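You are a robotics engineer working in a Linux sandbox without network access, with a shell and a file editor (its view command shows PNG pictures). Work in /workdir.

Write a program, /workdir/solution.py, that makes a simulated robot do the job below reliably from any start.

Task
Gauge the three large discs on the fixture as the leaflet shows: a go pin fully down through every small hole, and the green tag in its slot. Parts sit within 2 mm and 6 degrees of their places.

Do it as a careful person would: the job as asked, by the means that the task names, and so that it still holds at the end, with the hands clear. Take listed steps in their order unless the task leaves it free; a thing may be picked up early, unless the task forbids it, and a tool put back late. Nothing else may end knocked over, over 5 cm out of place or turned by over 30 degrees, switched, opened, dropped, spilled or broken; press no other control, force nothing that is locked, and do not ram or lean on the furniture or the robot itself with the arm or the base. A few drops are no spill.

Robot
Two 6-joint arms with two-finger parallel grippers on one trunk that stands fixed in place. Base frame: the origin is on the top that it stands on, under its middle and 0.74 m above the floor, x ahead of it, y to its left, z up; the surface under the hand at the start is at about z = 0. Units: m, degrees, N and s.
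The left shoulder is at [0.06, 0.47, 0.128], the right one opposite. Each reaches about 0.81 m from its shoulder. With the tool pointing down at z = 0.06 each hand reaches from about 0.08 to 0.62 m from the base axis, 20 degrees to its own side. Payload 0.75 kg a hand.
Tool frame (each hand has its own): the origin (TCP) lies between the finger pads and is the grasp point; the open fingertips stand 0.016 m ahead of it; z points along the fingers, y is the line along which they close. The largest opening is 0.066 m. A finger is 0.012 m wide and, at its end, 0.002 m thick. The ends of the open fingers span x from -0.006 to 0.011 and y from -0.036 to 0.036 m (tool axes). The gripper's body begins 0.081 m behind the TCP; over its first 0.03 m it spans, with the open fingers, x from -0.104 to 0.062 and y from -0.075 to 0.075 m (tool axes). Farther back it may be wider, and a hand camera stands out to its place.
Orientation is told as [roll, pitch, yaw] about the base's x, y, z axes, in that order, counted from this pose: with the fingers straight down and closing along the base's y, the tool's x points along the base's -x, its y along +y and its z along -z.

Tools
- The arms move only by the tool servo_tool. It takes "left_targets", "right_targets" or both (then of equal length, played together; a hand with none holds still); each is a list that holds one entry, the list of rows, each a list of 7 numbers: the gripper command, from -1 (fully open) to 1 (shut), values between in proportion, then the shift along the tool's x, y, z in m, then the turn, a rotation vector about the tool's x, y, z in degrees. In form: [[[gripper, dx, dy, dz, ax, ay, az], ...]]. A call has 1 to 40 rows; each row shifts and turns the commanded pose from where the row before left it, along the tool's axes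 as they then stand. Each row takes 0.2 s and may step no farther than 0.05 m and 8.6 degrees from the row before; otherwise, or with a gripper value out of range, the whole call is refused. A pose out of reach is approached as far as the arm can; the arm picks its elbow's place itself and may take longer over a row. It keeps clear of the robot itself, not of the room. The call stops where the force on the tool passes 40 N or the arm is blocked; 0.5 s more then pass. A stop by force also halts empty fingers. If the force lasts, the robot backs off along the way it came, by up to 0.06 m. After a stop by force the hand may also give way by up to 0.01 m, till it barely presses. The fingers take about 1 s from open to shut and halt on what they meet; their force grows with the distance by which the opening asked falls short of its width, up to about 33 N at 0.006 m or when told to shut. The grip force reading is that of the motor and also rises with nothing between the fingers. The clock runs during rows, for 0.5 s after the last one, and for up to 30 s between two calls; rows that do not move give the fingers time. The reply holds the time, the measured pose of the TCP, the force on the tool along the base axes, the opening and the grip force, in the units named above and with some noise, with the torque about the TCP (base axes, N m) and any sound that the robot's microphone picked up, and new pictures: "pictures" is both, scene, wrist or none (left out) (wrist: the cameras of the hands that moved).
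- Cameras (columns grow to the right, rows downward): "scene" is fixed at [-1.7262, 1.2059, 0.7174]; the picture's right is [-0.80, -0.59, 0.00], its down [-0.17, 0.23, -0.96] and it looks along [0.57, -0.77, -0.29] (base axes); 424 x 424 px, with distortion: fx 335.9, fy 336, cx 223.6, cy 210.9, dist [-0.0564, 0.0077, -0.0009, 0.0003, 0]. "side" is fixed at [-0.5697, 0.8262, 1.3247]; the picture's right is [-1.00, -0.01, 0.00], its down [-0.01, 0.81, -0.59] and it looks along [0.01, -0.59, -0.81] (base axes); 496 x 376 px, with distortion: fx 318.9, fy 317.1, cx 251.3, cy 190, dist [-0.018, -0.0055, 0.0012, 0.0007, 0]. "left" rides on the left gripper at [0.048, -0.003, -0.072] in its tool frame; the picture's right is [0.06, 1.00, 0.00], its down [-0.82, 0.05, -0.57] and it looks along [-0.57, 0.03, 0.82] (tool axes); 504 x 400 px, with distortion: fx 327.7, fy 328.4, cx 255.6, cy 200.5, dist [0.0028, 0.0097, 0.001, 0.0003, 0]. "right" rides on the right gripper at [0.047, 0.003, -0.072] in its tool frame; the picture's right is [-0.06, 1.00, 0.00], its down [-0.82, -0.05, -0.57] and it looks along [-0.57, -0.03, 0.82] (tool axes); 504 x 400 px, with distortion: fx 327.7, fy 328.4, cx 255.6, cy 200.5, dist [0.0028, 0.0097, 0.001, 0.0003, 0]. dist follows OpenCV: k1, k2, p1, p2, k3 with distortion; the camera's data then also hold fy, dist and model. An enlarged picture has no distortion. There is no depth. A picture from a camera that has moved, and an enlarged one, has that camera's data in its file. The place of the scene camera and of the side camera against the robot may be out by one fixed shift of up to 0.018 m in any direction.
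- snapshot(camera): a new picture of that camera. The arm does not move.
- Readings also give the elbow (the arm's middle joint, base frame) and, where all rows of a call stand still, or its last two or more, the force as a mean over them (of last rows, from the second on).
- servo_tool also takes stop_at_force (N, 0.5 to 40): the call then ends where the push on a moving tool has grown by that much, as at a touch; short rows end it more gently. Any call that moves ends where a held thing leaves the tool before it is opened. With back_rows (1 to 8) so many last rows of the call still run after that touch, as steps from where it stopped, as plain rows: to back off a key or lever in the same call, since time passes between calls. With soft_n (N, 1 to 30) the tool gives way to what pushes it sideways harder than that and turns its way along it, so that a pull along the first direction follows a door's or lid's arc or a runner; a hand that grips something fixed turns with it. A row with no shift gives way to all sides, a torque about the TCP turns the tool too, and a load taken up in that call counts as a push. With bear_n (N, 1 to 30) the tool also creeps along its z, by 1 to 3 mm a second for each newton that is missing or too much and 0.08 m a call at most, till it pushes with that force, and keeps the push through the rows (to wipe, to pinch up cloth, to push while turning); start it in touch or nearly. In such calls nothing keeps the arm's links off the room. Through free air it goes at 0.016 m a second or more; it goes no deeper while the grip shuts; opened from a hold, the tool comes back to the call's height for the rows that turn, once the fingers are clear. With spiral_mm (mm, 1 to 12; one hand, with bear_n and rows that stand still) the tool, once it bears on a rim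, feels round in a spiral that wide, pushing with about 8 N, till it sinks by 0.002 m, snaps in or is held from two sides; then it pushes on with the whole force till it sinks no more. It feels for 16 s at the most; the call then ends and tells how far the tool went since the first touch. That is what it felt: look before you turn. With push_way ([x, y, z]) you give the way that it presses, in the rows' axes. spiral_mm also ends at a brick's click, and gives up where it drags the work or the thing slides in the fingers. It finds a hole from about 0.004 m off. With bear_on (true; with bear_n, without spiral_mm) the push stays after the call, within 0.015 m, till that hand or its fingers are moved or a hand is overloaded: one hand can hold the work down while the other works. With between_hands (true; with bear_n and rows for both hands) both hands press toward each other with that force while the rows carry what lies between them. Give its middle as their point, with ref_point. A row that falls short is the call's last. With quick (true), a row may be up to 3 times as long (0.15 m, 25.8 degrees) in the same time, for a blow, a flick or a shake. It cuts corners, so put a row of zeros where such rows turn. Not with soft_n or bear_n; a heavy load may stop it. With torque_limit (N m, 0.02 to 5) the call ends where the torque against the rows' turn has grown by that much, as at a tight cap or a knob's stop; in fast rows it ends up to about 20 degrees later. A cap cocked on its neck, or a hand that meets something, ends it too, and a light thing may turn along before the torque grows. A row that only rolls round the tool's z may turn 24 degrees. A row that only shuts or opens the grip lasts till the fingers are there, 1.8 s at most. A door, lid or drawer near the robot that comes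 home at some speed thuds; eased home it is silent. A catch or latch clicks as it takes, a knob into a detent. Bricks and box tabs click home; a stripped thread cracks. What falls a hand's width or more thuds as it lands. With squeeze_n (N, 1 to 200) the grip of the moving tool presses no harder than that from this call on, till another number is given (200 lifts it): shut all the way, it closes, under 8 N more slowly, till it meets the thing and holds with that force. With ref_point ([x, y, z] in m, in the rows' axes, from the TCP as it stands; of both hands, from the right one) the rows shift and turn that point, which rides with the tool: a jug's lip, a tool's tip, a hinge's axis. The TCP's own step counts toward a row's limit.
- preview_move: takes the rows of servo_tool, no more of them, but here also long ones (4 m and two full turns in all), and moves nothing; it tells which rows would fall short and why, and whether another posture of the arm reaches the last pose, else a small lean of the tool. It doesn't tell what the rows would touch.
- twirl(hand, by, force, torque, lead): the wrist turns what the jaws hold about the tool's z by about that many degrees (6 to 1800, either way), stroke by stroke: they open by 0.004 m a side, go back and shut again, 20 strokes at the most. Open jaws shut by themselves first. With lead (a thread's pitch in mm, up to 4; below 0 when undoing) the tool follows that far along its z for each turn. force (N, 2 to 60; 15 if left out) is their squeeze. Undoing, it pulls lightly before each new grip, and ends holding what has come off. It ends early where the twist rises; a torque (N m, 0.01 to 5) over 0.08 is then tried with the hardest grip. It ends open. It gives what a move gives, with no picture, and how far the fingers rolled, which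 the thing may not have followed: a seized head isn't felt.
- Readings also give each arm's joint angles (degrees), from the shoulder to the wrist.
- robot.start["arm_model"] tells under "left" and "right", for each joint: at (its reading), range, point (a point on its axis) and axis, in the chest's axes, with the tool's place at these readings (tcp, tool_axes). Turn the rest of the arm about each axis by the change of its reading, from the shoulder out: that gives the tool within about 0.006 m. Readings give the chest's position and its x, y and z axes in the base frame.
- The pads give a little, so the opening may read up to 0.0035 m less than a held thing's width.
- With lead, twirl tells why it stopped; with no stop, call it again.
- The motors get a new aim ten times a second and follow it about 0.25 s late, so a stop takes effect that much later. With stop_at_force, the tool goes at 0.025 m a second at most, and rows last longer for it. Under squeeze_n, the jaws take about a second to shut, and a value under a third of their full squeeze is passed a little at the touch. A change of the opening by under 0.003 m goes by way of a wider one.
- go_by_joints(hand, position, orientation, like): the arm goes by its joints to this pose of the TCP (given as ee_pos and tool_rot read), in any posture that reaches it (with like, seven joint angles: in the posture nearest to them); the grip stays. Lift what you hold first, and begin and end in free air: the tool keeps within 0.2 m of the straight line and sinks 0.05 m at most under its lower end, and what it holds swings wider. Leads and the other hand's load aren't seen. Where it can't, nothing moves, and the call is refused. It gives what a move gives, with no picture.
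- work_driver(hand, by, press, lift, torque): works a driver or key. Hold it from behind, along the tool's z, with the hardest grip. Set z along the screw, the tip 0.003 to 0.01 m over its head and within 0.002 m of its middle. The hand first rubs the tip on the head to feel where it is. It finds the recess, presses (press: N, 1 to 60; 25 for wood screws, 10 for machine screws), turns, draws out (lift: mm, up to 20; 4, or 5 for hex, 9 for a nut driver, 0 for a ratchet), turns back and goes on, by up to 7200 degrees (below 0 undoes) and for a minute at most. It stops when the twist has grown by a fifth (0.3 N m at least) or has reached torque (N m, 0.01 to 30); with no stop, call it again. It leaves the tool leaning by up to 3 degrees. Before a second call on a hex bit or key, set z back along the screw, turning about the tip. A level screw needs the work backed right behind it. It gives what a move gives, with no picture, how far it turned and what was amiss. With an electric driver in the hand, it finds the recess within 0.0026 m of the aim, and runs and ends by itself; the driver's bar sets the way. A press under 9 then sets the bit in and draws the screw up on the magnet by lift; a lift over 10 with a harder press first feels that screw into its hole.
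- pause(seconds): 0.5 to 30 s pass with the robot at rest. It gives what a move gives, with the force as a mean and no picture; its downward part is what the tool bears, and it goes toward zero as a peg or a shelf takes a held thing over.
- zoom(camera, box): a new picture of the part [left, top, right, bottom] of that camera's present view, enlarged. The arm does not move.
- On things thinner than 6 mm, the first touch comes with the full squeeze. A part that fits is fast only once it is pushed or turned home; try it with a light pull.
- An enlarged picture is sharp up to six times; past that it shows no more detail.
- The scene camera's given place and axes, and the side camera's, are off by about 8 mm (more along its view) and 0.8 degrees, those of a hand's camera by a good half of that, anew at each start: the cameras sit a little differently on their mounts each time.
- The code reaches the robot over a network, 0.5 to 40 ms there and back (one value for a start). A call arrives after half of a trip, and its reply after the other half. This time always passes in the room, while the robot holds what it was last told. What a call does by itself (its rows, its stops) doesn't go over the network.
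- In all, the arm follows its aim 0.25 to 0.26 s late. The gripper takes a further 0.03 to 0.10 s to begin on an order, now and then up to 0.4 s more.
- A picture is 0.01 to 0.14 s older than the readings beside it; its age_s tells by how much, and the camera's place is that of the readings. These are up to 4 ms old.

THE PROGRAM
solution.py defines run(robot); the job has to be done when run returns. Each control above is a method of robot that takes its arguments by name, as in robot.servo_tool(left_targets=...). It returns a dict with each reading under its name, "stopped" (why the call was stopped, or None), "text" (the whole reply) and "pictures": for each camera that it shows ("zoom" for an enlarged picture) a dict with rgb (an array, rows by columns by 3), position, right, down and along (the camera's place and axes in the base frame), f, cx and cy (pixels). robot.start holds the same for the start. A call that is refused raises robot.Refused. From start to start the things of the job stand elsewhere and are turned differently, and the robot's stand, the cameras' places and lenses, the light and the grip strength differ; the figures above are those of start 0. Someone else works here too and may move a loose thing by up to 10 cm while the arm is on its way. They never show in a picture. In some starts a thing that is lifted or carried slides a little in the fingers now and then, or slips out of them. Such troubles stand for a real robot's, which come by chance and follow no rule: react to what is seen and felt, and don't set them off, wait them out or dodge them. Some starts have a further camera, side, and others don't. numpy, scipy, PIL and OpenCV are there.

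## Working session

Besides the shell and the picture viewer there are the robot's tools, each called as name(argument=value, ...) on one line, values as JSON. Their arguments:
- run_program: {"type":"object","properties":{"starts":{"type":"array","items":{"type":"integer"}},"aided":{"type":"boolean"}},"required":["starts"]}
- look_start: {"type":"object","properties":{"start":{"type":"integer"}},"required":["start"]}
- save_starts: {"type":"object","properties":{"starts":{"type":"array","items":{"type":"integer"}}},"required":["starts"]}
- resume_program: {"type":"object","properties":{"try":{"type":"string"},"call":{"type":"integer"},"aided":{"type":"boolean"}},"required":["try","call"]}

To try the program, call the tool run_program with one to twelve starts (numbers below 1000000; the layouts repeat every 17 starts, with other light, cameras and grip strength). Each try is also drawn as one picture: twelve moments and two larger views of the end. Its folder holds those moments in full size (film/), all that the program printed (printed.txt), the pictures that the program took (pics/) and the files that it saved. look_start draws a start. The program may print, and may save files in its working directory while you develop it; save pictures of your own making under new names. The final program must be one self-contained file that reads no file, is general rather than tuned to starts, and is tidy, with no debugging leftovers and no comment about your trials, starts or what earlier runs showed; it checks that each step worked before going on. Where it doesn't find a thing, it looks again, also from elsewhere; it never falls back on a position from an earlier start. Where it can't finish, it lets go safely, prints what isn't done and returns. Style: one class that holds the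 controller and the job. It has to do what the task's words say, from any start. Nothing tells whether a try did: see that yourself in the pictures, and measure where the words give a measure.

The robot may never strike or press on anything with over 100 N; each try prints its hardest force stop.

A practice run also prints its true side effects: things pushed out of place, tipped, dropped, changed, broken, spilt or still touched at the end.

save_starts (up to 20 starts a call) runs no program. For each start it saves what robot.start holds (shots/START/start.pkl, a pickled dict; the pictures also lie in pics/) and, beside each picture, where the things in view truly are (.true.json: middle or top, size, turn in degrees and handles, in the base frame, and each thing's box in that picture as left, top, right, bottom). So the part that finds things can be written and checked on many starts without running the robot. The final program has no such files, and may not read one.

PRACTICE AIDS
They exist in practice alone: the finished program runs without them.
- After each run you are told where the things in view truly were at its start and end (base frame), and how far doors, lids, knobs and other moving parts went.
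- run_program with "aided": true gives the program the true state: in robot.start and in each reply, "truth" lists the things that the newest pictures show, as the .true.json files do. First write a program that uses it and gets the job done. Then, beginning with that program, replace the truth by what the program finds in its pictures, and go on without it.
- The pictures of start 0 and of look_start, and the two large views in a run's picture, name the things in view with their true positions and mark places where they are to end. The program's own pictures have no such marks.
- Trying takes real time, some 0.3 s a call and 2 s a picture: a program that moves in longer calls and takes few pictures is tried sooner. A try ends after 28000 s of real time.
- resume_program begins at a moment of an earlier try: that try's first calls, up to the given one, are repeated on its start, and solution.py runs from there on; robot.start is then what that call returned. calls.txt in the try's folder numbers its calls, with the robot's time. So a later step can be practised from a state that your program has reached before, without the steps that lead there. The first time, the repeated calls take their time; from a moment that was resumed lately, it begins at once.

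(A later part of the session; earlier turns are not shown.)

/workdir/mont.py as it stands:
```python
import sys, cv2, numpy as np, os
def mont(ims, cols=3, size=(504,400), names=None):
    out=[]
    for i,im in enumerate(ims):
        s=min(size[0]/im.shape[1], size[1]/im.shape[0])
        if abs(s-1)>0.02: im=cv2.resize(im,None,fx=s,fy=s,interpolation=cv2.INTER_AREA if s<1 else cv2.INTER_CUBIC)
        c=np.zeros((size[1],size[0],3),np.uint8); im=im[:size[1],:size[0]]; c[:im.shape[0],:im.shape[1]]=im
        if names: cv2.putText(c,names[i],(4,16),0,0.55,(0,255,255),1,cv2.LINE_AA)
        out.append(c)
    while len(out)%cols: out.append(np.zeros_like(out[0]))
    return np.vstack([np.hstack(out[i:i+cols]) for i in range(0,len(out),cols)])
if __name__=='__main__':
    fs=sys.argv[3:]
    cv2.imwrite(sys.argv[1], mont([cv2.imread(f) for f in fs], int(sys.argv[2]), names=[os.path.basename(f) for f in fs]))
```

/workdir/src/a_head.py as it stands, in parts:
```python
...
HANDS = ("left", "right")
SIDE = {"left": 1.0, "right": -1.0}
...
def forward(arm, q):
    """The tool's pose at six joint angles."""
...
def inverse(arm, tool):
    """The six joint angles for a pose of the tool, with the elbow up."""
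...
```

```bash
cd /workdir && cat base.py && cat t1.py && cat geo.py && cat solution.py | tail -60
```

```text
import numpy as np, cv2, pickle, json
from scipy.spatial.transform import Rotation as Rot
R0 = np.diag([-1., 1., -1.])
def rot_of(rpy): return Rot.from_euler('xyz', rpy, degrees=True).as_matrix() @ R0
class B:
    def __init__(s, robot):
        s.r = robot; s.last = robot.start; s.log = [robot.start]
        s.cmd = {h: s.pose(h) for h in ('left', 'right')}
        s.g = {'left': -1, 'right': -1}
    def pose(s, h): return np.array(s.last[h+'_ee_pos']), rot_of(s.last[h+'_tool_rot'])
    def call(s, name, **k):
        r = getattr(s.r, name)(**k)
        if 'left_ee_pos' in r: s.last = r
        r = dict(r); r['call'] = (name, k); r['cmd'] = dict(s.cmd)
        s.log.append(r); return r
    def move(s, h, p, R, step=0.03, g=None, **k):
        if g is not None: s.g[h] = g
        p0, Ra = s.cmd[h]; p = np.array(p, float)
        rv = Rot.from_matrix(Ra.T @ R).as_rotvec()
        n = int(max(1, np.ceil(np.linalg.norm(p-p0)/step), np.ceil(np.degrees(np.linalg.norm(rv))/7)))
        rows = []
        for i in range(n):
            Ri = Ra @ Rot.from_rotvec(rv*i/n).as_matrix()
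            rows.append([s.g[h], *(Ri.T @ (p-p0)/n), *np.degrees(rv/n)])
        s.cmd[h] = (p, R)
        r = s.call('servo_tool', **{h+'_targets': [[[float(v) for v in r] for r in rows]]}, **k)
        q, Q = s.pose(h)
        print(h, 'to', p.round(4), 'err mm', ((q-p)*1000).round(1), 'deg', np.degrees(Rot.from_matrix(Q @ R.T).as_rotvec()).round(1), 'F', r[h+'_force'], r[h+'_joint angles'], r['stopped'], r['time'])
        return r
    def save(s): pickle.dump(s.log, open('log.pkl', 'wb'))
def _R(ax, a): return Rot.from_rotvec(np.radians(a)*np.eye(3)[ax]).as_matrix()
def fk(h, q):
    s = -1 if h == 'left' else 1
    R = _R(2, s*q[0]); p = np.array([0.06, -s*0.47, 0.128]); P = [p]; A = [s*R[:, 2]]
    P.append(p); A.append(R[:, 1]); R = R @ _R(1, q[1]); p = p + R @ [0.05955, 0, 0.3]
    P.append(p); A.append(R[:, 1]); R = R @ _R(1, q[2]); p = p + R @ [0, 0, 0.3]
    P.append(p); A.append(s*R[:, 2]); R = R @ _R(2, s*q[3])
    P.append(p); A.append(R[:, 1]); R = R @ _R(1, q[4])
    P.append(p); A.append(s*R[:, 2]); R = R @ _R(2, s*q[5]); p = p + R @ [0, 0, 0.1997]
    J = np.array([np.r_[np.cross(a, p-o), a] for a, o in zip(A, P)]).T
    return p, R, J
def ik(h, p, R, q):
    q = np.array(q, float)
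    for _ in range(8):
        a, A, J = fk(h, q)
        q += np.degrees(np.linalg.solve(J, np.r_[p-a, Rot.from_matrix(R @ A.T).as_rotvec()]))
    return q
def qs(r, h): return np.delete(r[h+'_joint angles'], 2)
def proj(p, X):
    d = np.array(X) - p['position']
    return np.array([p['cx'] + p['f']*(d@p['right'])/(d@p['along']), p['cy'] + p['f']*(d@p['down'])/(d@p['along'])])
def zat(b, h, c, k):
    w, hh = 252/k, 200/k
    x = np.clip(c[0], w, 504-w); y = np.clip(c[1], hh, 400-hh)
    return b.call('zoom', camera=h, box=[int(x-w), int(y-hh), int(x+w), int(y+hh)])
def view(b, h, p, rpy, X=None, ks=()):
    r = b.move(h, p, rot_of(rpy), pictures='wrist')
    for k in ks: zat(b, h, proj(r['pictures'][h], X), k)
exec(open('src/a_head.py').read())
import geo, time
from mont import mont
def overlay(view,shape,at,k=2):
    im=cv2.resize(view.rgb[...,::-1].clip(0,255).astype(np.uint8),None,fx=k,fy=k,interpolation=cv2.INTER_CUBIC)
    e=np.vstack(shape[0]); e=e[unhidden(e[:,:3],inv(at)[:3,3],shape[1])]
    for u in visible_edges(view,e,at)[1]: cv2.circle(im,(int(round((u[0]+.5)*k-.5)),int(round((u[1]+.5)*k-.5))),1,(0,0,255),-1)
    return im
def rack(at):
    e,s=station_shape('rack')
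    for xy in RACK_HOLES:
        P=upright(xy,RACK_FLOOR); a,b=placed(pin_shape(inv(at@P)[:3,3]),P); e+=a; s+=b
    return e,s
if __name__=='__main__':
    ims=[]
    L,P=geo.pics('002_start5'); L3,P3=geo.pics('003_start5')
    v=make_view(P[9]); C=geo.campose(P[9]); t=time.time()
    c=plate_candidates(v,C,'rack',(250,-300)); print([twist(x) for x in c],time.time()-t); S=c[0]
    for ps in ([P[9],P[10]],[P[11]],[P3[35],P3[36]],[P3[37],P3[38]]):
        V=[make_view(p) for p in ps]; C=geo.campose(ps[0]); at=inv(C)@S;t=time.time()
        for v in V: v.free=cv2.erode((v.rgb.max(2)>50).astype(np.uint8)|1-cv2.morphologyEx((v.rgb.max(2)<=50).astype(np.uint8),cv2.MORPH_OPEN,np.ones((15,15))),np.ones((5,5)))
        at=slide_onto(V[0],rack(at),at,40); r=fit_shape(V[:1],rack(at),at,[10]*3+[4]*3,inv(at),(12,8,4,2)); r=fit_shape(V,rack(r.pose),r.pose,[10]*3+[4]*3,inv(at),(3,2))
        S=C@r.pose; print(twist(S),r.count,r.share,np.sqrt(np.diag(r.covariance)),time.time()-t); ims.append(overlay(V[-1],rack(r.pose),r.pose))
    cv2.imwrite('my/a.png',mont(ims[2:],2,(1000,790)))
import numpy as np, cv2, pickle
from scipy.spatial.transform import Rotation as Rot
from scipy.optimize import least_squares
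from scipy.ndimage import map_coordinates, gaussian_filter1d
from mont import mont
np.set_printoptions(suppress=True, linewidth=200, precision=3)
def T(R=np.eye(3), p=(0,0,0)):
    M=np.eye(4); M[:3,:3]=R; M[:3,3]=p; return M
def ex(v): return T(Rot.from_rotvec(np.radians(v[3:])).as_matrix(), v[:3])
def lg(M): return np.r_[M[:3,3], np.degrees(Rot.from_matrix(M[:3,:3]).as_rotvec())]
inv=np.linalg.inv
def campose(p):
    return T(Rot.from_matrix(np.c_[p['right'],p['down'],p['along']]).as_matrix(), p['position']*1000)
def project(p, C, X):
    Y=(X-C[:3,3])@C[:3,:3]; x=Y[:,0]/Y[:,2]; y=Y[:,1]/Y[:,2]
    if 'dist' in p:
        k1,k2,p1,p2,k3=p['dist']; r=np.minimum(x*x+y*y,2); s=1+k1*r+k2*r*r
        x,y=x*s+2*p1*x*y+p2*(r+2*x*x), y*s+p1*(r+2*y*y)+2*p2*x*y
    return np.c_[p['cx']+p['f']*x, p['cy']+p.get('fy',p['f'])*y]
def circle(c,r,n=40,a0=0,a1=360):
    a=np.radians(a0+(a1-a0)*(np.arange(n)+.5)/n)
    return np.c_[c[0]+r*np.cos(a),c[1]+r*np.sin(a),np.full(n,c[2]),-np.sin(a),np.cos(a),0*a]
def line(a,b,n):
    a=np.array(a,float);b=np.array(b,float);t=(np.arange(n)[:,None]+.5)/n
    return np.c_[a+t*(b-a),np.tile((b-a)/np.linalg.norm(b-a),(n,1))]
def find(p,C,E,rng,pol=None,thr=4):
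    u=project(p,C,E[:,:3]); t=project(p,C,E[:,:3]+.01*E[:,3:6])-u; t/=np.linalg.norm(t,axis=1)[:,None]
    n=np.c_[t[:,1],-t[:,0]]   # inward for ccw seen from above
    s=np.arange(-rng-2,rng+2.01,.25); P=u[:,None]+s[None,:,None]*n[:,None]
    im=cv2.GaussianBlur(p['rgb'].astype(np.float32),(0,0),.6)
    v=np.stack([map_coordinates(im[...,c],[P[...,1],P[...,0]],order=1,mode='nearest') for c in range(3)],-1)
    g=gaussian_filter1d(v,3,axis=1,order=1)*4
    m=np.linalg.norm(g,axis=2)/1.73
    if pol is not None: m=np.where(pol[:,None]*g.sum(2)<0,0,m)
    m2=m*(np.abs(s)<=rng)*np.exp(-.5*(s/rng)**2)
    k=m2.argmax(1); i=np.arange(len(u))
    for _ in range(3):
        k=np.clip(k,1,len(s)-2); k=k+(m[i,k+1]>m[i,k])-(m[i,k-1]>m[i,k])*1
    k=np.clip(k,1,len(s)-2)
    a,b,c=m[i,k-1],m[i,k],m[i,k+1]; d=s[k]+.25*np.clip(.5*(a-c)/np.minimum(a-2*b+c,-1e-6),-1,1)
    H,W=im.shape[:2]
    ok=(b>thr)&(u[:,0]>3)&(u[:,0]<W-4)&(u[:,1]>3)&(u[:,1]<H-4)&(np.abs(d)<rng)&(((E[:,:3]-C[:3,3])@C[:3,2])>5)
    return u+d[:,None]*n,n,ok
def draw(p,C,E,ok=None,k=2):
    im=cv2.resize(p['rgb'][...,::-1],None,fx=k,fy=k,interpolation=cv2.INTER_CUBIC)
    for j,u in enumerate(project(p,C,E[:,:3])):
        if np.abs(u).max()<2000: cv2.circle(im,(int(round((u[0]+.5)*k-.5)),int(round((u[1]+.5)*k-.5))),1,(0,0,255) if ok is None or ok[j] else (255,128,0),-1)
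    return im
def pics(run):
    L=pickle.load(open(f'runs/{run}/log.pkl','rb'))
    return L,{i:p for i,r in enumerate(L) if i for c,p in r.get('pictures',{}).items()}
from base import fk, ik, qs, rot_of
def fixmodel():
    E=[]
    def add(e,pol): E.append(np.c_[e,np.full(len(e),pol)])
    for y in (110,30,-50):
        add(circle([0,y,31.7],20.75,60),1); add(circle([0,y,40.1],4.24,20),0)
        for a in np.radians([0,120,240]): add(circle([15.74*np.cos(a),y+15.74*np.sin(a),31.7],2.8,20),-1)
    for c,w,l,m,pol in (([0,0,16.4],42,150,1,0),([10,-113,33.7],1.55,25.6,0,-1),([10,-113,33.7],9,31,3,0)):
        c=np.array(c)
        for a,b,n in (((-w+m,-l),(w-m,-l),w/2),((w,-l+m),(w,l-m),l/2),((w-m,l),(-w+m,l),w/2),((-w,l-m),(-w,-l+m),l/2)): add(line(c+[*a,0],c+[*b,0],int(n)+1),pol)
    return np.vstack(E)
def fit(p,C,E,rngs=(8,5,3,2,2)):
    for rng in rngs:
        u,n,ok=find(p,C,E,rng,E[:,6],3)
        s=least_squares(lambda v:((project(p,C@ex(v),E[ok,:3])-u[ok])*n[ok]).sum(1),np.zeros(6),loss='cauchy',f_scale=rng/5,max_nfev=10)
        C=C@ex(s.x)
    return C,np.median(np.abs(s.fun))
def bundle(P, ids, C0, g0, pts, lab, model, sig=None, show=(), pair=True):
    names=list(g0); g=np.array([g0[k] for k in names],float); N=len(g); sg=np.array([(sig or {}).get(k,10) for k in names])
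    G=lambda x:dict(zip(names,x[:N])); Cj=lambda x,j:C0[j]@ex(x[N+6*j:][:6])
    def res(x):
        D=pts(G(x)); r=[(x[:N]-g)/sg]
        for j,i in enumerate(ids):
            r.append(x[N+6*j:][:6]/[10,10,10,4,4,4])
            r.append((project(P[i],Cj(x,j),np.array([D[k] for k in lab[i]],float))-np.array(list(lab[i].values()))).ravel())
        return np.concatenate(r)
    s=least_squares(res,np.r_[g,np.zeros(6*len(ids))]); x=s.x
    print({k:round(float(v),2) for k,v in G(x).items()},s.cost)
    for rng in (6,4,3,2,2):
        E=model(G(x)); M=[]
        for j,i in enumerate(ids):
            for ii in ((i,i-1) if pair else (i,)): M.append((j,ii,*find(P[ii],Cj(x,j),E,rng,E[:,6],2)))
        def res2(x):
            E=model(G(x)); r=[(x[:N]-g)/sg/10]*100
            for j,i,u,n,ok in M: r.append(((project(P[i],Cj(x,j),E[ok,:3])-u[ok])*n[ok]).sum(1))
            return np.concatenate(r)
        s=least_squares(res2,x,loss='cauchy',f_scale=rng/5,max_nfev=12); x=s.x
    print({k:round(float(v),2) for k,v in G(x).items()},np.median(np.abs(s.fun)))
    return [Cj(x,j) for j in range(len(ids))],[draw(P[i],Cj(x,j),model(G(x)),ok) for j,i,u,n,ok in M if i in show]
def rect(c,w,l,m=0):
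    c=np.array(c,float)
    return np.vstack([line(c+[*a,0],c+[*b,0],int(n)+1) for a,b,n in (((-w+m,-l),(w-m,-l),w/2),((w,-l+m),(w,l-m),l/2),((w-m,l),(-w+m,l),w/2),((-w,l-m),(-w,-l+m),l/2))])
def pol(e,p): return np.c_[e,np.full(len(e),p)]
def _R(ax, a): return Rot.from_rotvec(np.radians(a)*np.eye(3)[ax]).as_matrix()
def fk(h, q):
    s = -1 if h == 'left' else 1
    R = _R(2, s*q[0]); p = np.array([0.06, -s*0.47, 0.128]); P = [p]; A = [s*R[:, 2]]
    P.append(p); A.append(R[:, 1]); R = R @ _R(1, q[1]); p = p + R @ [0.05955, 0, 0.3]
    P.append(p); A.append(R[:, 1]); R = R @ _R(1, q[2]); p = p + R @ [0, 0, 0.3]
    P.append(p); A.append(s*R[:, 2]); R = R @ _R(2, s*q[3])
    P.append(p); A.append(R[:, 1]); R = R @ _R(1, q[4])
    P.append(p); A.append(s*R[:, 2]); R = R @ _R(2, s*q[5]); p = p + R @ [0, 0, 0.1997]
    J = np.array([np.r_[np.cross(a, p-o), a] for a, o in zip(A, P)]).T
    return p, R, J
def ik(h, p, R, q):
    q = np.array(q, float)
    for _ in range(8):
        a, A, J = fk(h, q)
        q += np.degrees(np.linalg.solve(J, np.r_[p-a, Rot.from_matrix(R @ A.T).as_rotvec()]))
    return q
def qs(r, h): return np.delete(r[h+'_joint angles'], 2)
def proj(p, X):
    d = np.array(X) - p['position']
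    return np.array([p['cx'] + p['f']*(d@p['right'])/(d@p['along']), p['cy'] + p['f']*(d@p['down'])/(d@p['along'])])
def zat(b, h, c, k):
    w, hh = 252/k, 200/k
    x = np.clip(c[0], w, 504-w); y = np.clip(c[1], hh, 400-hh)
    return b.call('zoom', camera=h, box=[int(x-w), int(y-hh), int(x+w), int(y+hh)])
def view(b, h, p, rpy, X=None, ks=()):
    r = b.move(h, p, rot_of(rpy), pictures='wrist')
    for k in ks: zat(b, h, proj(r['pictures'][h], X), k)
def run(robot):
    b = B(robot); h = 'right'; rng = np.random.default_rng(0)
    def rows_to(Q):
        rows = []
        for q in Q:
            p, R, _ = fk(h, q); p0, Ra = b.cmd[h]
            rows.append([float(v) for v in (-1, *(Ra.T @ (p-p0)), *np.degrees(Rot.from_matrix(Ra.T @ R).as_rotvec()))]); b.cmd[h] = (p, R)
        return rows
    def path(Q, tag):
        r = b.call('servo_tool', right_targets=[rows_to(Q)]); r['tag'] = tag; r['qc'] = Q[-1]
    try:
        b.move('left', [0.25, 0.25, 0.25], rot_of([0, 0, 0]))
        b.move(h, [0.25, -0.2, 0.22], rot_of([0, 0, 45]))
        p, R = np.array([0.30, 0.02, 0.11]), rot_of([0, -30, 90])
        r = b.move(h, p, R); q0 = ik(h, p, R, qs(r, h))
        for rows in ([[-1, 0, 0.3, 0, 0, 0, 0]], [[-1, 0, 0.03, 0, 0, 0, 0]]*9, [[-1, 0, 0.03, 0, 0, 0, 0]], [[-1, -0.3, 0.0, 0.1, 0, 0, 0]], [[-1, 0, 0, 0, 0, 0, 170]]):
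            print(robot.preview_move(right_targets=[rows]))
        for k in range(40): path([q0 + k*np.array([.02, .04, .03, .04, .04, .05])], 'S1')
        for k in range(20):
            q = q0 + rng.normal(size=6)*.3; d = np.array([-.8, -2, -1.5, 1.5, -1.5, 1.5])
            path([q+d*f for f in (.5, 1, 1, .66, .33, 0, 0)], 'S2')
        for k in range(20):
            q = q0 + rng.normal(size=6)*.3; d = np.array([-.5, -1.5, -1., 1., -1., 1.])
            path([q+d*f for f in (.5, 1, 1, *np.linspace(1, 0, 12), 0)], 'S2slow')
        for k in range(20):
            q = q0 + rng.normal(size=6)*.3; d = np.array([.4, 1.0, -.8, .8, .8, .8])
            path([q+d*f*(-1)**i for i, f in enumerate(np.linspace(1, 0, 14))]+[q], 'S3')
        for k in range(20):
            pp = p + rng.normal(size=3)*.002
            path([ik(h, pp+[0, 0, z/1000], R, q0) for z in (10, 20, 20, 16, 12, 8, 4, 0, 0)], 'S4')
    finally:
        b.save()
```

```bash
cd /workdir && cat mont.py g4.py g4b.py g5.py g6.py g7.py g3.py; ls shots/0 shots/0/pics runs/003_start5/pics | head -80
```

```text
import sys, cv2, numpy as np, os
def mont(ims, cols=3, size=(504,400), names=None):
    out=[]
    for i,im in enumerate(ims):
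        s=min(size[0]/im.shape[1], size[1]/im.shape[0])
        if abs(s-1)>0.02: im=cv2.resize(im,None,fx=s,fy=s,interpolation=cv2.INTER_AREA if s<1 else cv2.INTER_CUBIC)
        c=np.zeros((size[1],size[0],3),np.uint8); im=im[:size[1],:size[0]]; c[:im.shape[0],:im.shape[1]]=im
        if names: cv2.putText(c,names[i],(4,16),0,0.55,(0,255,255),1,cv2.LINE_AA)
        out.append(c)
    while len(out)%cols: out.append(np.zeros_like(out[0]))
    return np.vstack([np.hstack(out[i:i+cols]) for i in range(0,len(out),cols)])
if __name__=='__main__':
    fs=sys.argv[3:]
    cv2.imwrite(sys.argv[1], mont([cv2.imread(f) for f in fs], int(sys.argv[2]), names=[os.path.basename(f) for f in fs]))
from geo import *
L,P=pics('005_start5')
tool=lambda r,h:T(rot_of(r[h+'_tool_rot']),np.array(r[h+'_ee_pos'])*1000)
S=[pickle.load(open(f'shots/{s}/start.pkl','rb')) for s in range(17)]
for h in ('left','right'):
    a=np.array([lg(inv(tool(s,h))@campose(s['pictures'][h])) for s in S]); print(h,a.mean(0),a.std(0))
Mn={h:ex(np.mean([lg(inv(tool(s,h))@campose(s['pictures'][h])) for s in S],0)) for h in('left','right')}
g0=dict(xa=4.5,xb=-4.5,z=16,y=0,t=2,dx=.3,dy=.3,ex=-.3,ey=.03,zb=16)
names=list(g0); N=len(names)
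def pts(G,w):
    D={}
    for s,k in((-1,'l'),(1,'r')):
        y=w/2+G['y']
        D[k+'1']=np.array([G['xa'],s*y,G['z']]); D[k+'2']=np.array([G['xb'],s*y,G['zb']]); D[k+'3']=np.array([G['xa'],s*(y+G['t']),G['z']])
        D[k+'4']=D[k+'3']+45*np.array([G['dx'],s*G['dy'],-1]); D[k+'5']=D[k+'2']+55*np.array([G['ex'],s*G['ey'],-1])
    return D
def model(G,w):
    D=pts(G,w); return pol(np.vstack([line(D[k+a],D[k+b],n) for k in 'lr' for a,b,n in(('1','2',10),('1','3',2),('3','4',30),('2','5',30))]),0)
lab={4:dict(l1=(146,126),l2=(150,156),r1=(375,141),r2=(367,171)),11:dict(l1=(176,120),l2=(177,180),r1=(356,131),r2=(345,191),l3=(165,120)),14:dict(l1=(224,123),l2=(222,186),r1=(308,128),r2=(301,190))}
W={i:(L[i] if i%3==1 else L[i-1])['left_gripper_width']*1000 for i in (4,5,7,8,10,11,13,14)}
g=np.array(list(g0.values()),float); G=lambda x:dict(zip(names,x[:N]))
sg=np.array([3,3,.01,2,1,.2,.2,.2,.1,.01])
def res(x):
    r=[(x[:N]-g)/sg,x[N:]/[3,3,3,.4,.4,.4]]
    for i in lab: D=pts(G(x),W[i]); r.append((project(P[i],Mn['left']@ex(x[N:]),np.array([D[k] for k in lab[i]]))-np.array(list(lab[i].values()))).ravel())
    for i,a,b,u in ((4,'l3','l4',(0,171)),(4,'l2','l5',(54,399)),(4,'r2','r5',(441,399)),(14,'l3','l4',(0,205)),(14,'r3','r4',(503,218)),(14,'l2','l5',(184,395)),(14,'r2','r5',(324,395))):
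        D=pts(G(x),W[i]); p,q=project(P[i],Mn['left']@ex(x[N:]),np.array([D[a],D[b]])); t=(q-p)/np.linalg.norm(q-p); r.append([(u-p)@[t[1],-t[0]]])
    return np.concatenate(r)
s=least_squares(res,np.r_[g,np.zeros(6)]); x=s.x; print(x,s.cost)
for rng in (4,3,2,2):
    M=[(i,*find(P[i],Mn['left']@ex(x[N:]),model(G(x),W[i]),rng)) for i in W]
    s=least_squares(lambda x:np.concatenate([(x[:N]-g)/sg*.1,x[N:]/[3,3,3,.4,.4,.4]*.1]*4+[((project(P[i],Mn['left']@ex(x[N:]),model(G(x),W[i])[ok,:3])-u[ok])*n[ok]).sum(1) for i,u,n,ok in M]),x,loss='cauchy',f_scale=.5); x=s.x
print(G(x.round(3)),x[N:],np.median(abs(s.fun)))
cv2.imwrite('my/a.png',mont([draw(P[i],Mn['left']@ex(x[N:]),model(G(x),W[i])) for i in (4,11)],2,(900,720)))
E=model(G(x),66); out=[]
for k,st in enumerate(S):
    for h in Mn:
        p=st['pictures'][h]; gr=cv2.GaussianBlur(np.log(p['rgb'].max(2)+10.),(0,0),1.5); gx=cv2.Sobel(gr,-1,1,0); gy=cv2.Sobel(gr,-1,0,1); best=(0,)
        for v in np.mgrid[-9:9:.7,-9:9:.7,-16:16:2].reshape(3,-1).T:
            C=Mn[h].copy(); C[:3,3]+=C[:3,:3]@v; u=project(p,C,E[:,:3]).round().astype(int); o=(u[:,0]>0)&(u[:,0]<504)&(u[:,1]<400); u=u[o]
            sc=np.minimum(np.hypot(gx[u[:,1],u[:,0]],gy[u[:,1],u[:,0]]),2).mean()
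            if sc>best[0]: best=(sc,C)
        C,e=fit(p,best[1],E,(5,3,2,2)); out.append(np.r_[C[:3,3]-Mn[h][:3,3],lg(inv(Mn[h])@C)[3:]]); print(k,h,out[-1],round(e,2))
print(np.mean(out,0),np.std(out,0))
exec(open('g4.py').read().split("s=least_squares(res,")[0])
print(np.array([lg(inv(tool(L[i],'right'))@campose(P[i])) for i in (23,24,25,26,27,28,30,32,34,36)]))
x=np.r_[6.4,-3.5,16,0,1.7,.2,.3,-.36,.1,16,-1.5,2.5,1.4,0,0,0]
sil={}
for i in W:
    m=cv2.morphologyEx((P[i]['rgb'].max(2)<45).astype(np.uint8),cv2.MORPH_OPEN,np.ones((9,9)))
    sil[i]=[(k,c,60+np.argmax(cv2.erode(m,np.ones((21,1)),anchor=(0,0))[60:,c])-.5) for k,cs in (('l',(10,30,60)),('r',(440,470,495))) for c in cs]
def r2(x):
    r=[]
    for i in W:
        D=pts(G(x),W[i])
        for k,c,v in sil[i]:
            p,q=project(P[i],Mn['left']@ex(x[N:]),np.array([D[k+'3'],D[k+'4']*.5+.5*D[k+'3']])); t=(q-p)/np.linalg.norm(q-p); r.append((np.array([c,v])-p)@[t[1],-t[0]])
    return np.array(r)
s=least_squares(lambda v:r2(np.r_[x[:5],v,x[7:]]),x[5:7],loss='soft_l1'); x[5:7]=s.x; print(s.x,s.fun.round(1))
for rng in (4,3,2,2):
    M=[(i,*find(P[i],Mn['left']@ex(x[N:]),model(G(x),W[i]),rng)) for i in W]
    s=least_squares(lambda x:np.concatenate([(x[:N]-g)/sg*.1,x[N:]/[3,3,3,.4,.4,.4]*.1]*4+[((project(P[i],Mn['left']@ex(x[N:]),model(G(x),W[i])[ok,:3])-u[ok])*n[ok]).sum(1) for i,u,n,ok in M]),x,loss='cauchy',f_scale=.5); x=s.x
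print({k:float(v) for k,v in G(x.round(3)).items()},x[N:],np.median(abs(s.fun)))
cv2.imwrite('my/a.png',mont([draw(P[i],Mn['left']@ex(x[N:]),model(G(x),W[i])) for i in (4,11)],2,(900,720)))
out=[]
for k,st in enumerate(S):
    for h in Mn:
        E=model(G(x),st[h+'_gripper_width']*1000)
        p=st['pictures'][h]; gr=cv2.GaussianBlur(np.log(p['rgb'].max(2)+10.),(0,0),1.5); gx=cv2.Sobel(gr,-1,1,0); gy=cv2.Sobel(gr,-1,0,1); best=(0,)
        for v in np.mgrid[-9:9:.7,-9:9:.7,-16:16:2].reshape(3,-1).T:
            C=Mn[h].copy(); C[:3,3]+=C[:3,:3]@v; u=project(p,C,E[:,:3]).round().astype(int); o=(u[:,0]>0)&(u[:,0]<504)&(u[:,1]<400); u=u[o]
            sc=np.minimum(np.hypot(gx[u[:,1],u[:,0]],gy[u[:,1],u[:,0]]),2).mean()
            if sc>best[0]: best=(sc,C)
        C,e=fit(p,best[1],E,(5,3,2,2)); out.append(np.r_[C[:3,3]-Mn[h][:3,3],lg(inv(Mn[h])@C)[3:],e])
print(np.array(out)[:12]);print(np.mean(out,0),np.std(out,0))
from geo import *
import io,contextlib
with contextlib.redirect_stdout(io.StringIO()):
    a={}; exec(open('g1.py').read(),a); b={}; exec(open('g3.py').read(),b)
F=a['F']; data={'left':[],'right':[]}
for j,i in enumerate(a['ids']):
    h='left' if i<26 else 'right'
    C=a['C0'][j]@ex(a['x'][len(a['g0'])+6*j:][:6]); C,e=fit(a['P'][i-1],C,fixmodel(),(3,2,2))
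    data[h].append((campose(a['P'][i]),qs(a['L'][i-1],h),F@C))
for c,i in zip(b['C'],b['ids']): data['left'].append((campose(a['P'][i]),qs(a['L'][i-1],'left'),T(p=(0,0,.3))@b['S']@c))
L,P=pics('005_start5')
for i,j in ((23,3),(24,3),(25,2),(26,3),(27,0)):
    Cr,_,Ct=data['right'][j]; best=None
    for k in range(12):
        C,e=fit(P[i],inv(F)@Ct@inv(Cr)@campose(P[i])@ex(np.r_[np.random.randn(3)*3,0,0,0]),fixmodel(),(14,8,5,3,2,2))
        u,n,ok=find(P[i],C,fixmodel(),2,fixmodel()[:,6]); sc=(ok&(np.linalg.norm(u-project(P[i],C,fixmodel()[:,:3]),axis=1)<.7)).sum()
        if best is None or sc>best[0]: best=(sc,C,e)
    print(i,best[0],best[2]); data['right'].append((campose(P[i]),qs(L[i],'right'),F@best[1]))
pickle.dump(data,open('my/kin.pkl','wb'))
from geo import *
data=pickle.load(open('my/kin.pkl','rb'))
Mn={'left':ex([47.6,-2.9,-72,-28.089,-26.454,83.621]),'right':ex([47.6,2.9,-72,-26.877,-28.547,90.199])}
for h in data:
  for mode in ('joints','joints+sag','joints+base','joints+sag+base'):
    Q=[]
    for Cr,q,Ct in data[h]: t=Cr@inv(Mn[h]); Q.append(ik(h,t[:3,3]/1000,t[:3,:3],q))
    def res(x):
        r=[]
        for q,(Cr,_,Ct) in zip(Q,data[h]):
            J=fk(h,q)[2]
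            p,R,_=fk(h,q+x[:6]+x[12:18]*J[2]); M=T(p=x[6:9])@Mn[h]@ex(np.r_[0,0,0,x[9:12]])
            r.append(lg(inv(Ct@inv(M))@T(R,p*1000+x[18:21]))/[.4,.4,.4,.15,.15,.15])
        return np.r_[np.ravel(r),x/np.r_[[3]*6,[5]*3,[.4]*3,[3 if 'sag' in mode else 1e-3]*6,[5 if 'base' in mode else 1e-3]*3]]
    s=least_squares(res,np.zeros(21)); r=s.fun[:-21].reshape(-1,6)*[.4,.4,.4,.15,.15,.15]
    print(h,mode,s.x.round(2),'\n   ',np.sqrt((r**2).mean(0)))
from geo import *
np.set_printoptions(precision=2, linewidth=300)
h='right'
for run in ('006_start5','006_start8'):
    L,P=pics(run); D={}
    for r in L:
        if 'tag' in r:
            q=ik(h,np.array(r[h+'_ee_pos']),rot_of(r[h+'_tool_rot']),qs(r,h))
            D.setdefault(r['tag'],[]).append(np.r_[q-r['qc'],1000*(r[h+'_ee_pos']-fk(h,r['qc'])[0])@Rot.from_euler('z',62,degrees=True).as_matrix(),q])
    a=np.array(D['S1'])
    for j in range(6): print(' '.join('%3d'%v for v in np.round(100*(a[:,9+j]-a[0,9+j]))))
    for k in list(D)[1:]: a=np.array(D[k])[1:]; print(k,a.mean(0)[:9],a.std(0)[:9])
from geo import *
L,P=pics('003_start5')
g0=dict(zd=28.6,zp=10,rb=15.75,R=22,rh=3,rc=8.7,ri=6.4,zi=26.5,rs=4.25,zs=31,a1=-80,a2=-10,a3=-70,x0=-72.5,x1=72.5,y0=-75,y1=75,tx=40,ty=-38,tz=69,tw=1.2,bz=26,bw=9,bl=31,d1x=40,d2y=-40)
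def pts(G):
    D={}
    for k,c in zip('123',((G['d1x'],40),(-35,40),(-35,G['d2y']))):
        D['S'+k]=[*c,G['zs']]
        for nm,a in zip('ABC',np.radians(G['a'+k]+np.array([0,120,240]))): D[nm+k]=[c[0]+G['rb']*np.cos(a),c[1]+G['rb']*np.sin(a),G['zd']]
    D['pf+']=[G['x1'],G['y1'],G['zp']]; D['t-']=[G['tx'],G['ty']-25,G['tz']]; D['t+']=[G['tx'],G['ty']+25,G['tz']]
    D['b-']=[G['tx']-1.5,G['ty']-25.5,G['bz']]; D['b+']=[G['tx']-1.5,G['ty']+25.5,G['bz']]
    return D
g0.update(a1=160,a2=80,a3=150)
lab={16:{'A1':(362,230),'B1':(305,291),'C1':(384,309),'S1':(352,277),'pf+':(441,349),'A2':(365,42),'C2':(292,87),'S2':(317,40),'A3':(86,32),'B3':(12,82),'C3':(94,122),'S3':(62,76),'t-':(3,342),'t+':(191,311)},
18:{'A1':(199,93),'B1':(97,208),'C1':(246,242),'S1':(181,179),'pf+':(370,329)},
20:{'A1':(230,78),'B1':(130,196),'C1':(275,219),'S1':(212,172),'pf+':(383,239)},
22:{'A1':(292,44),'B1':(164,148),'C1':(323,166),'S1':(261,136),'pf+':(438,132)},
25:{'t-':(95,254),'t+':(363,206),'b-':(108,130),'b+':(331,87),'B1':(507,82)}}
ids=list(lab); S=ex([249,292,0,0,0,7])
C,ims=bundle(P,ids,[inv(S)@campose(P[i])@ex([0,0,6,-3.3,0,6]) for i in ids],g0,pts,lab,lambda G:np.vstack(
 [pol(circle([*pts(G)['S'+k][:2],z],r,n),p) for k in '123' for z,r,n,p in((G['zd'],G['R'],60,0),(G['zd'],G['rc'],30,-1),(G['zs'],G['rs'],20,0),(G['zi'],G['ri'],20,0))]+
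 [pol(circle(pts(G)[a+k],G['rh'],20),-1) for k in '123' for a in 'ABC']+
 [pol(rect([(G['x0']+G['x1'])/2,(G['y0']+G['y1'])/2,G['zp']],72,75,2)*1,0)+0*0 if 0 else pol(np.vstack([line([G[a],G[b],G['zp']],[G[c],G[d],G['zp']],40) for a,b,c,d in (('x0','y0','x1','y0'),('x1','y0','x1','y1'),('x1','y1','x0','y1'),('x0','y1','x0','y0'))]),1),
  pol(rect([G['tx'],G['ty'],G['bz']],9,31,3),0), pol(line([G['tx']+G['tw'],G['ty']-24,G['tz']],[G['tx']+G['tw'],G['ty']+24,G['tz']],20),0),pol(line([G['tx']-G['tw'],G['ty']-24,G['tz']],[G['tx']-G['tw'],G['ty']+24,G['tz']],20),0)]),
 sig=dict(zd=.01,d1x=.01,d2y=.01),show=(15,22))
for c,i in zip(C,ids):
    D=S@c@inv(campose(P[i])); t=np.r_[np.array(L[i-1]['left_ee_pos'])*1000,1]; print(i,(D@t-t)[:3],lg(D)[3:],L[i-1]['left_joint angles'])
cv2.imwrite('my/a.png',mont(ims,2,(900,720)))
runs/003_start5/pics:
000_left.json
000_left.png
000_right.json
000_right.png
000_scene.json
000_scene.png
000_side.json
000_side.png
002_left.json
002_left.png
003_zoom.json
003_zoom.png
004_zoom.json
004_zoom.png
005_left.json
005_left.png
006_zoom.json
006_zoom.png
007_zoom.json
007_zoom.png
008_left.json
008_left.png
010_zoom.json
010_zoom.png
011_left.json
011_left.png
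012_zoom.json
012_zoom.png
013_left.json
013_left.png
014_zoom.json
014_zoom.png
016_left.json
016_left.png
018_zoom.json
018_zoom.png
019_left.json
019_left.png
020_zoom.json
020_zoom.png
021_left.json
021_left.png
022_zoom.json
022_zoom.png
023_left.json
023_left.png
024_zoom.json
024_zoom.png
027_left.json
027_left.png
028_zoom.json
028_zoom.png
030_right.json
030_right.png
031_zoom.json
031_zoom.png
032_right.json
032_right.png
034_zoom.json
034_zoom.png
035_right.json
035_right.png
036_zoom.json
036_zoom.png
037_right.json
037_right.png
038_zoom.json
038_zoom.png
039_right.json
039_right.png
041_zoom.json
041_zoom.png
042_right.json
042_right.png
043_zoom.json
043_zoom.png

shots/0:
pics
```

View /workdir/my/b.png

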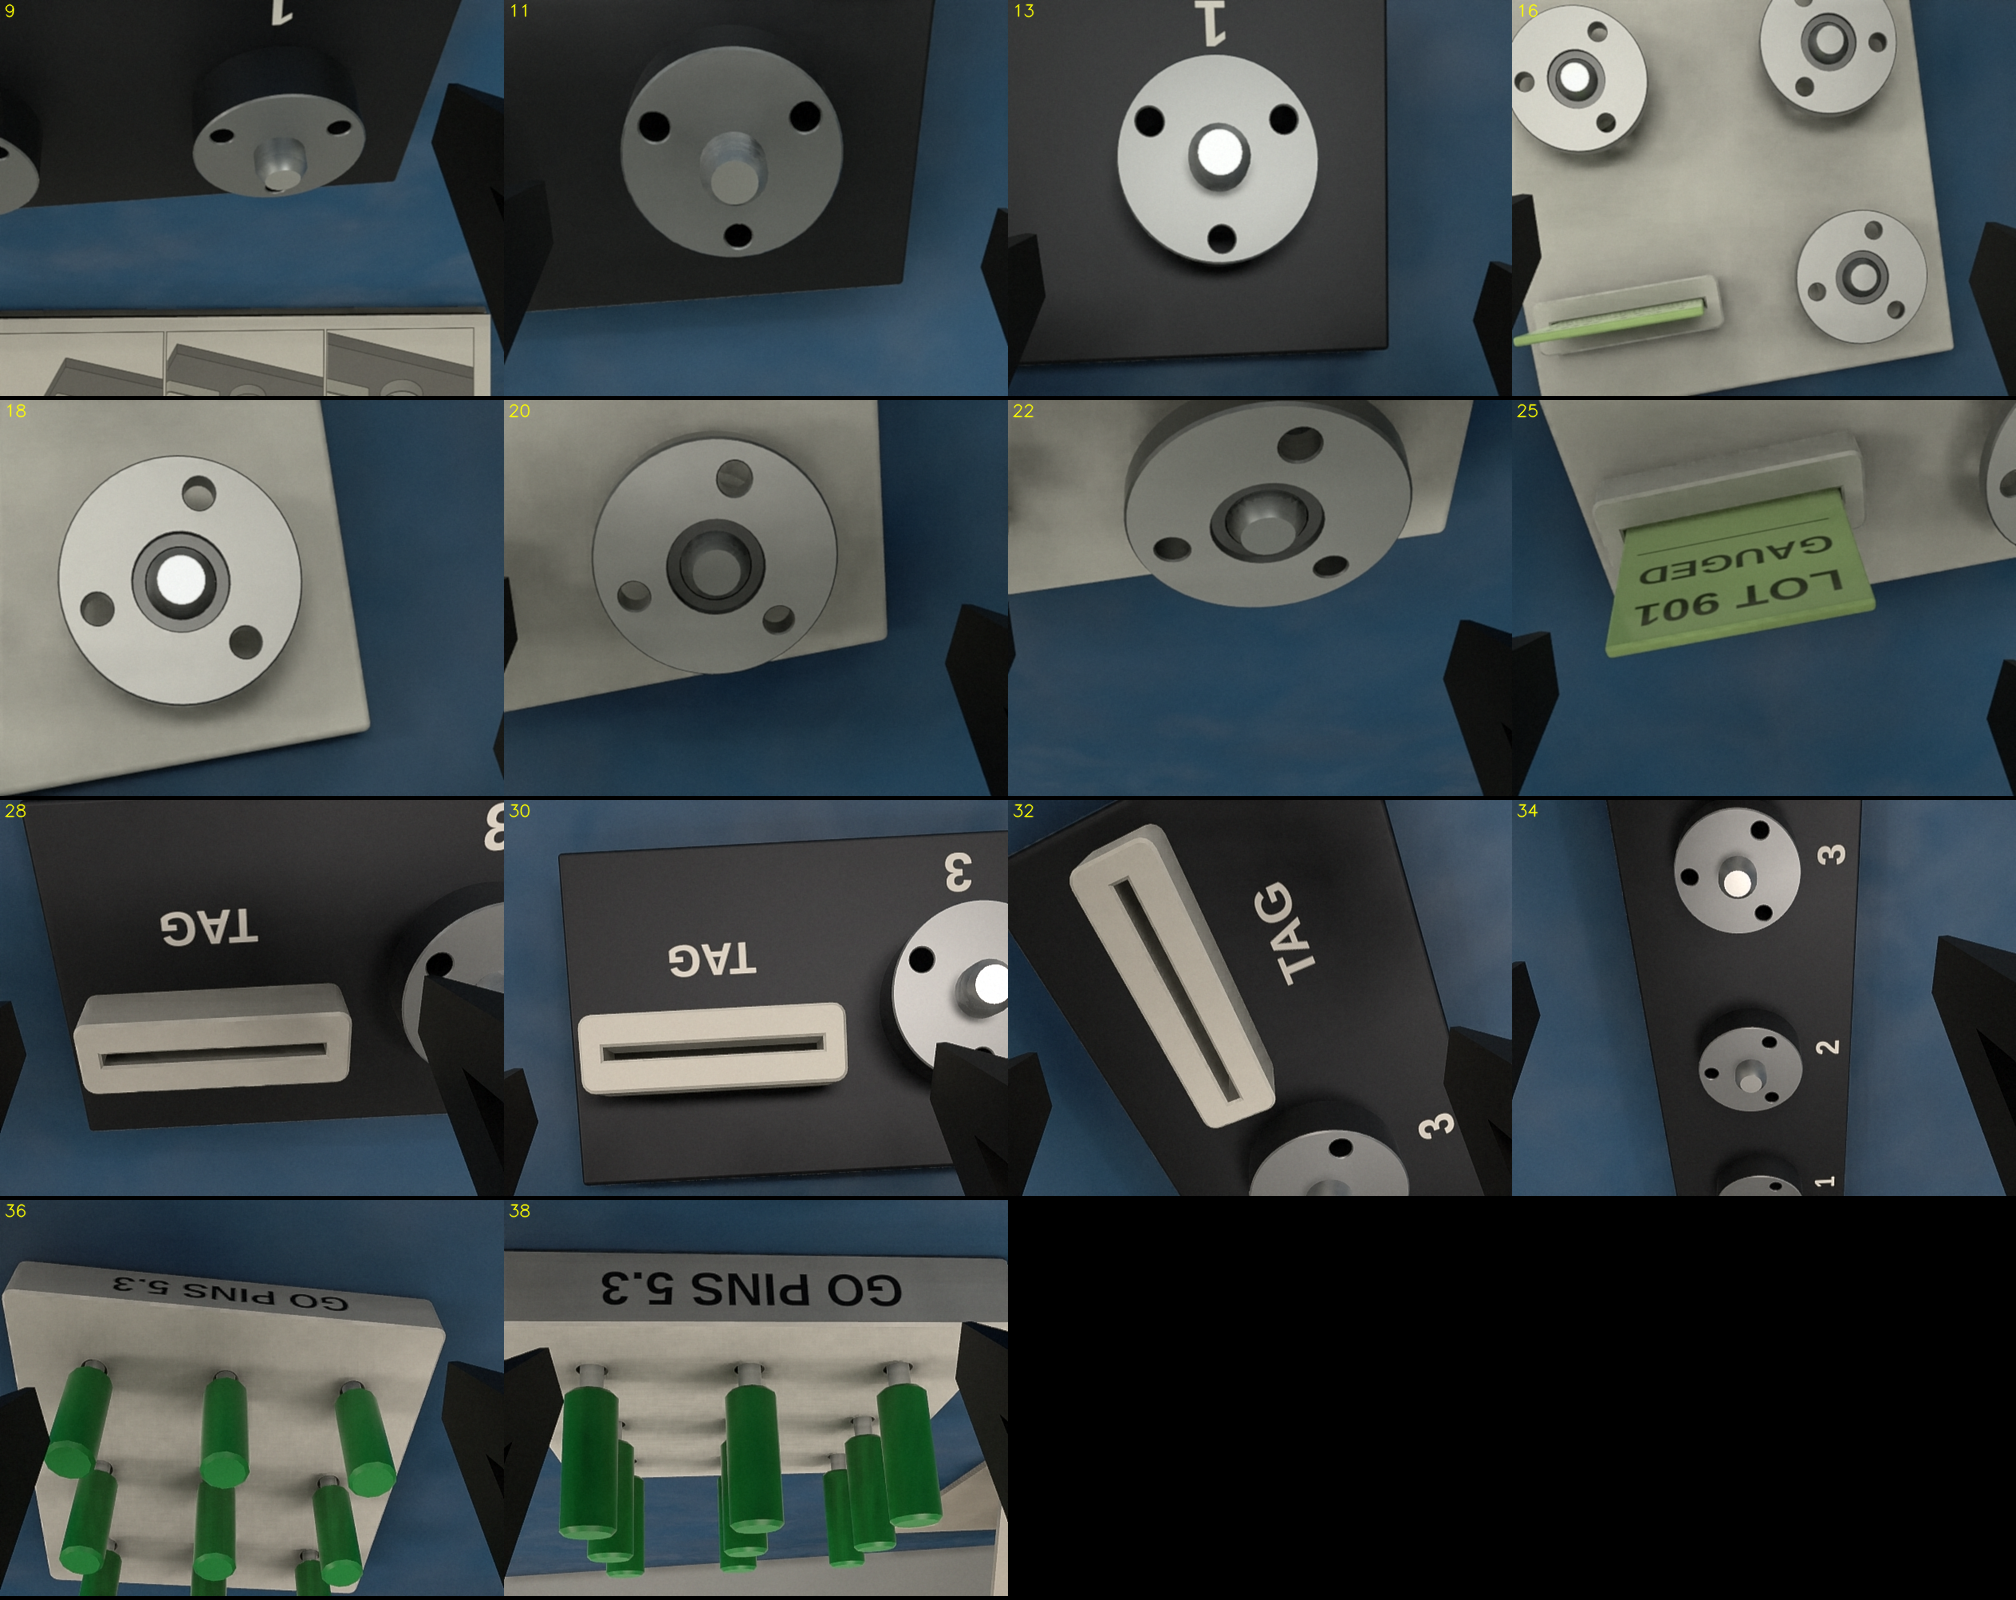

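```bash
cd /workdir && cat > t2.py <<'EOF'
exec(open('src/a_head.py').read())
import pickle, json, glob
np.set_printoptions(suppress=True, linewidth=200, precision=2)
s=pickle.load(open('shots/0/start.pkl','rb'))
print(s.keys()); print(s['arm_model']['left'])
print({k:(v if k!='rgb' else v.shape) for k,v in s['pictures']['left'].items()})
for k in range(17):
    s=pickle.load(open(f'shots/{k}/start.pkl','rb'))
    T={}
    for f in glob.glob(f'shots/{k}/pics/*.true.json'):
        d=json.load(open(f))
        for t in (d if isinstance(d,list) else d['things']): T[t['name']]=t
    if k==0:
        for n,t in T.items(): print(t)
    out=[]
    for h in HANDS:
        arm=SimpleNamespace(name=h,shoulder=np.array([60,SIDE[h]*470,128.]))
        q=np.delete(s[h+'_joint angles'],2); t=forward(arm,q)
        out.append((t[:3,3]-1000*np.array(s[h+'_ee_pos']), np.abs(inverse(arm,t)-q).max().round(4), np.array(s[h+'_ee_pos'])*1000))
    print(k,out, s['chest position'])
EOF
python3 t2.py
```

```text
dict_keys(['stopped', 'text', 'time', 'left_ee_pos', 'left_tool_rot', 'left_force', 'left_ft_torque', 'left_gripper_width', 'left_gripper_force', 'left_joint angles', 'left_elbow', 'right_ee_pos', 'right_tool_rot', 'right_force', 'right_ft_torque', 'right_gripper_width', 'right_gripper_force', 'right_joint angles', 'right_elbow', 'chest position', 'chest axes', 'pictures', 'arm_model'])
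{'at': [63.32, 34.64, 0.0, 41.16, 0.08, 105.28, 62.95], 'range': [[-175.0, 175.0], [-104.0, 70.0], [0.0, 0.0], [2.0, 178.0], [-175.0, 175.0], [-105.0, 126.0], [-175.0, 175.0]], 'point': [[0.06, 0.47, -0.048], [0.06, 0.47, 0.0], [0.06, 0.47, 0.0], [0.1586, 0.2738, 0.213], [0.2456, 0.1006, 0.262], [0.2891, 0.014, 0.2866], [0.2881, 0.0157, 0.1818]], 'axis': [[0.0, 0.0, -1.0], [0.8936, 0.449, 0.0], [0.0, 0.0, 0.0], [0.8936, 0.449, 0.0], [-0.4352, 0.8663, -0.2452], [0.8937, 0.4487, -0.0013], [0.0096, -0.0163, 0.9998]], 'slides': [False, False, False, False, False, False, False], 'tcp': [0.2873, 0.0172, 0.0869], 'tool_axes': [[-0.9999, 0.0059, 0.0089], [0.0061, 0.9999, 0.0162], [-0.0089, 0.0163, -0.9998]]}
{'position': array([0.24, 0.01, 0.29]), 'right': array([-0.05,  1.  ,  0.02]), 'down': array([0.82, 0.04, 0.57]), 'along': array([ 0.57,  0.04, -0.82]), 'f': 327.7, 'cx': 255.6, 'cy': 200.5, 'fy': 328.4, 'dist': array([0.  , 0.01, 0.  , 0.  , 0.  ]), 'model': 'radial', 'age_s': 0.09, 'rgb': (400, 504, 3)}
{'name': 'gauged tag', 'centre': [0.199, 0.208, 0.041], 'size': [0.05, 0.002, 0.056], 'yaw': -102.0, 'tilt': 0, 'foot_top_z': [0.013, 0.069]}
{'name': 'large flange disc', 'centre': [0.215, 0.284, 0.027], 'size': [0.044, 0.044, 0.005], 'yaw': -94.0, 'tilt': 0, 'foot_top_z': [0.024, 0.029]}
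{'name': 'gauge fixture', 'centre': [0.208, -0.06, 0.02], 'size': [0.3, 0.084, 0.04], 'yaw': -90.0, 'tilt': 0, 'foot_top_z': [0.0, 0.04]}
{'name': 'leaflet', 'centre': [0.463, -0.185, 0.133], 'size': [0.42, 0.193, 0.265], 'yaw': -92.0, 'tilt': 0, 'foot_top_z': [0.0, 0.265], 'box': [-2, 137, 258, 404]}
{'name': 'pin rack', 'centre': [0.227, -0.348, 0.009], 'size': [0.115, 0.115, 0.017], 'yaw': -124.0, 'tilt': 0, 'foot_top_z': [0.0, 0.017]}
{'name': 'disc stand', 'centre': [0.168, 0.253, 0.016], 'size': [0.15, 0.145, 0.031], 'yaw': -102.0, 'tilt': 0, 'foot_top_z': [0.0, 0.031]}
0 [(array([-0.08,  0.17,  0.15]), np.float64(0.0), array([287.3,  17.3, 214.9])), (array([-0.05, -0.11,  0.31]), np.float64(0.0), array([ 350. , -441.8,  304.9]))] [0.0001, 0.0, 0.1283]
1 [(array([0.01, 0.16, 0.46]), np.float64(0.0), array([345.7,  67.8, 215.3])), (array([-0.21,  0.11, -0.04]), np.float64(0.0), array([ 306.5, -174.5,  272.1]))] [-0.0, 0.0, 0.128]
2 [(array([-0.35, -0.21, -0.73]), np.float64(0.0), array([346.7,  63.7, 215.6])), (array([-0.38,  0.01, -0.09]), np.float64(0.0), array([ 290. , -202.1,  293.1]))] [-0.0002, 0.0, 0.1281]
3 [(array([-0.05,  0.31, -0.01]), np.float64(0.0), array([341.6,  83. , 215.7])), (array([-0.17,  0.08,  0.14]), np.float64(0.0), array([ 398.8, -266.6,  216.8]))] [0.0001, 0.0, 0.1282]
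4 [(array([0.25, 0.42, 0.03]), np.float64(0.0), array([337.8,  97.9, 215.6])), (array([-0.48, -0.22,  0.21]), np.float64(0.0), array([ 309.8, -168.4,  241.8]))] [-0.0, -0.0, 0.1281]
5 [(array([ 0.07,  0.1 , -0.38]), np.float64(0.0), array([339.4,  93.6, 215.3])), (array([-0.25,  0.12,  0.24]), np.float64(0.0), array([ 351.1, -225.2,  217.1]))] [-0.0001, 0.0, 0.1279]
6 [(array([-0.53, -0.26,  0.01]), np.float64(0.0), array([288.6,   1.9, 214.6])), (array([-0.48,  0.17,  0.11]), np.float64(0.0), array([ 369.7, -413.2,  298. ]))] [-0.0002, -0.0001, 0.1279]
7 [(array([-0.33,  0.24, -0.14]), np.float64(0.0), array([332.4, 115.9, 216.3])), (array([ 0.08, -0.  ,  0.17]), np.float64(0.0), array([ 335.1, -109.5,  215.6]))] [-0.0, -0.0001, 0.128]
8 [(array([-0.1 , -0.5 , -0.31]), np.float64(0.0), array([328.5, 128.2, 216.5])), (array([-0.28, -0.58, -0.33]), np.float64(0.0), array([ 361.9, -206.3,  216.9]))] [-0.0001, 0.0001, 0.1281]
9 [(array([-0.48, -0.3 , -0.18]), np.float64(0.0), array([343.2,  78.3, 214.9])), (array([-0.18, -0.41, -0.01]), np.float64(0.0), array([ 366.8, -289.7,  273.7]))] [-0.0002, -0.0001, 0.1278]
10 [(array([-0.35, -0.15, -0.14]), np.float64(0.0), array([324.5, 137.5, 216. ])), (array([ 0.22, -0.51, -0.33]), np.float64(0.0), array([ 309.5, -168.7,  250. ]))] [-0.0001, 0.0001, 0.128]
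11 [(array([ 0.12, -0.26, -0.22]), np.float64(0.0), array([345.9,  66.3, 215.4])), (array([ 0.01, -0.42,  0.1 ]), np.float64(0.0), array([ 395.4, -470.4,  209.6]))] [-0.0001, -0.0001, 0.128]
12 [(array([ 0.42, -0.17,  0.05]), np.float64(0.0), array([396.4, 471. , 276.5])), (array([ 0.22, -0.3 , -0.13]), np.float64(0.0), array([ 307.1, -377.6,  282.3]))] [-0.0001, 0.0001, 0.1278]
13 [(array([-0.18,  0.06, -0.03]), np.float64(0.0), array([395.6, 469.7, 203.4])), (array([-0.1 ,  0.1 , -0.11]), np.float64(0.0), array([ 277.2, -314.5,  341.6]))] [-0.0, 0.0, 0.1279]
14 [(array([-0.27, -0.12, -0.46]), np.float64(0.0), array([327.9, 128.8, 216.1])), (array([-0.07, -0.01, -0.5 ]), np.float64(0.0), array([ 335. , -110.4,  216.3]))] [-0.0, 0.0, 0.128]
15 [(array([-0.29,  0.09, -0.51]), np.float64(0.0), array([338.7,  99.1, 216.2])), (array([-0.39, -0.16,  0.14]), np.float64(0.0), array([ 315.7, -156.8,  239. ]))] [0.0002, 0.0, 0.128]
16 [(array([-0.31, -0.07,  0.34]), np.float64(0.0), array([287.6,  -7.9, 215. ])), (array([ 0.25, -0.07, -0.18]), np.float64(0.0), array([ 273.5, -224.9,  328.8]))] [-0.0001, 0.0001, 0.1281]
```

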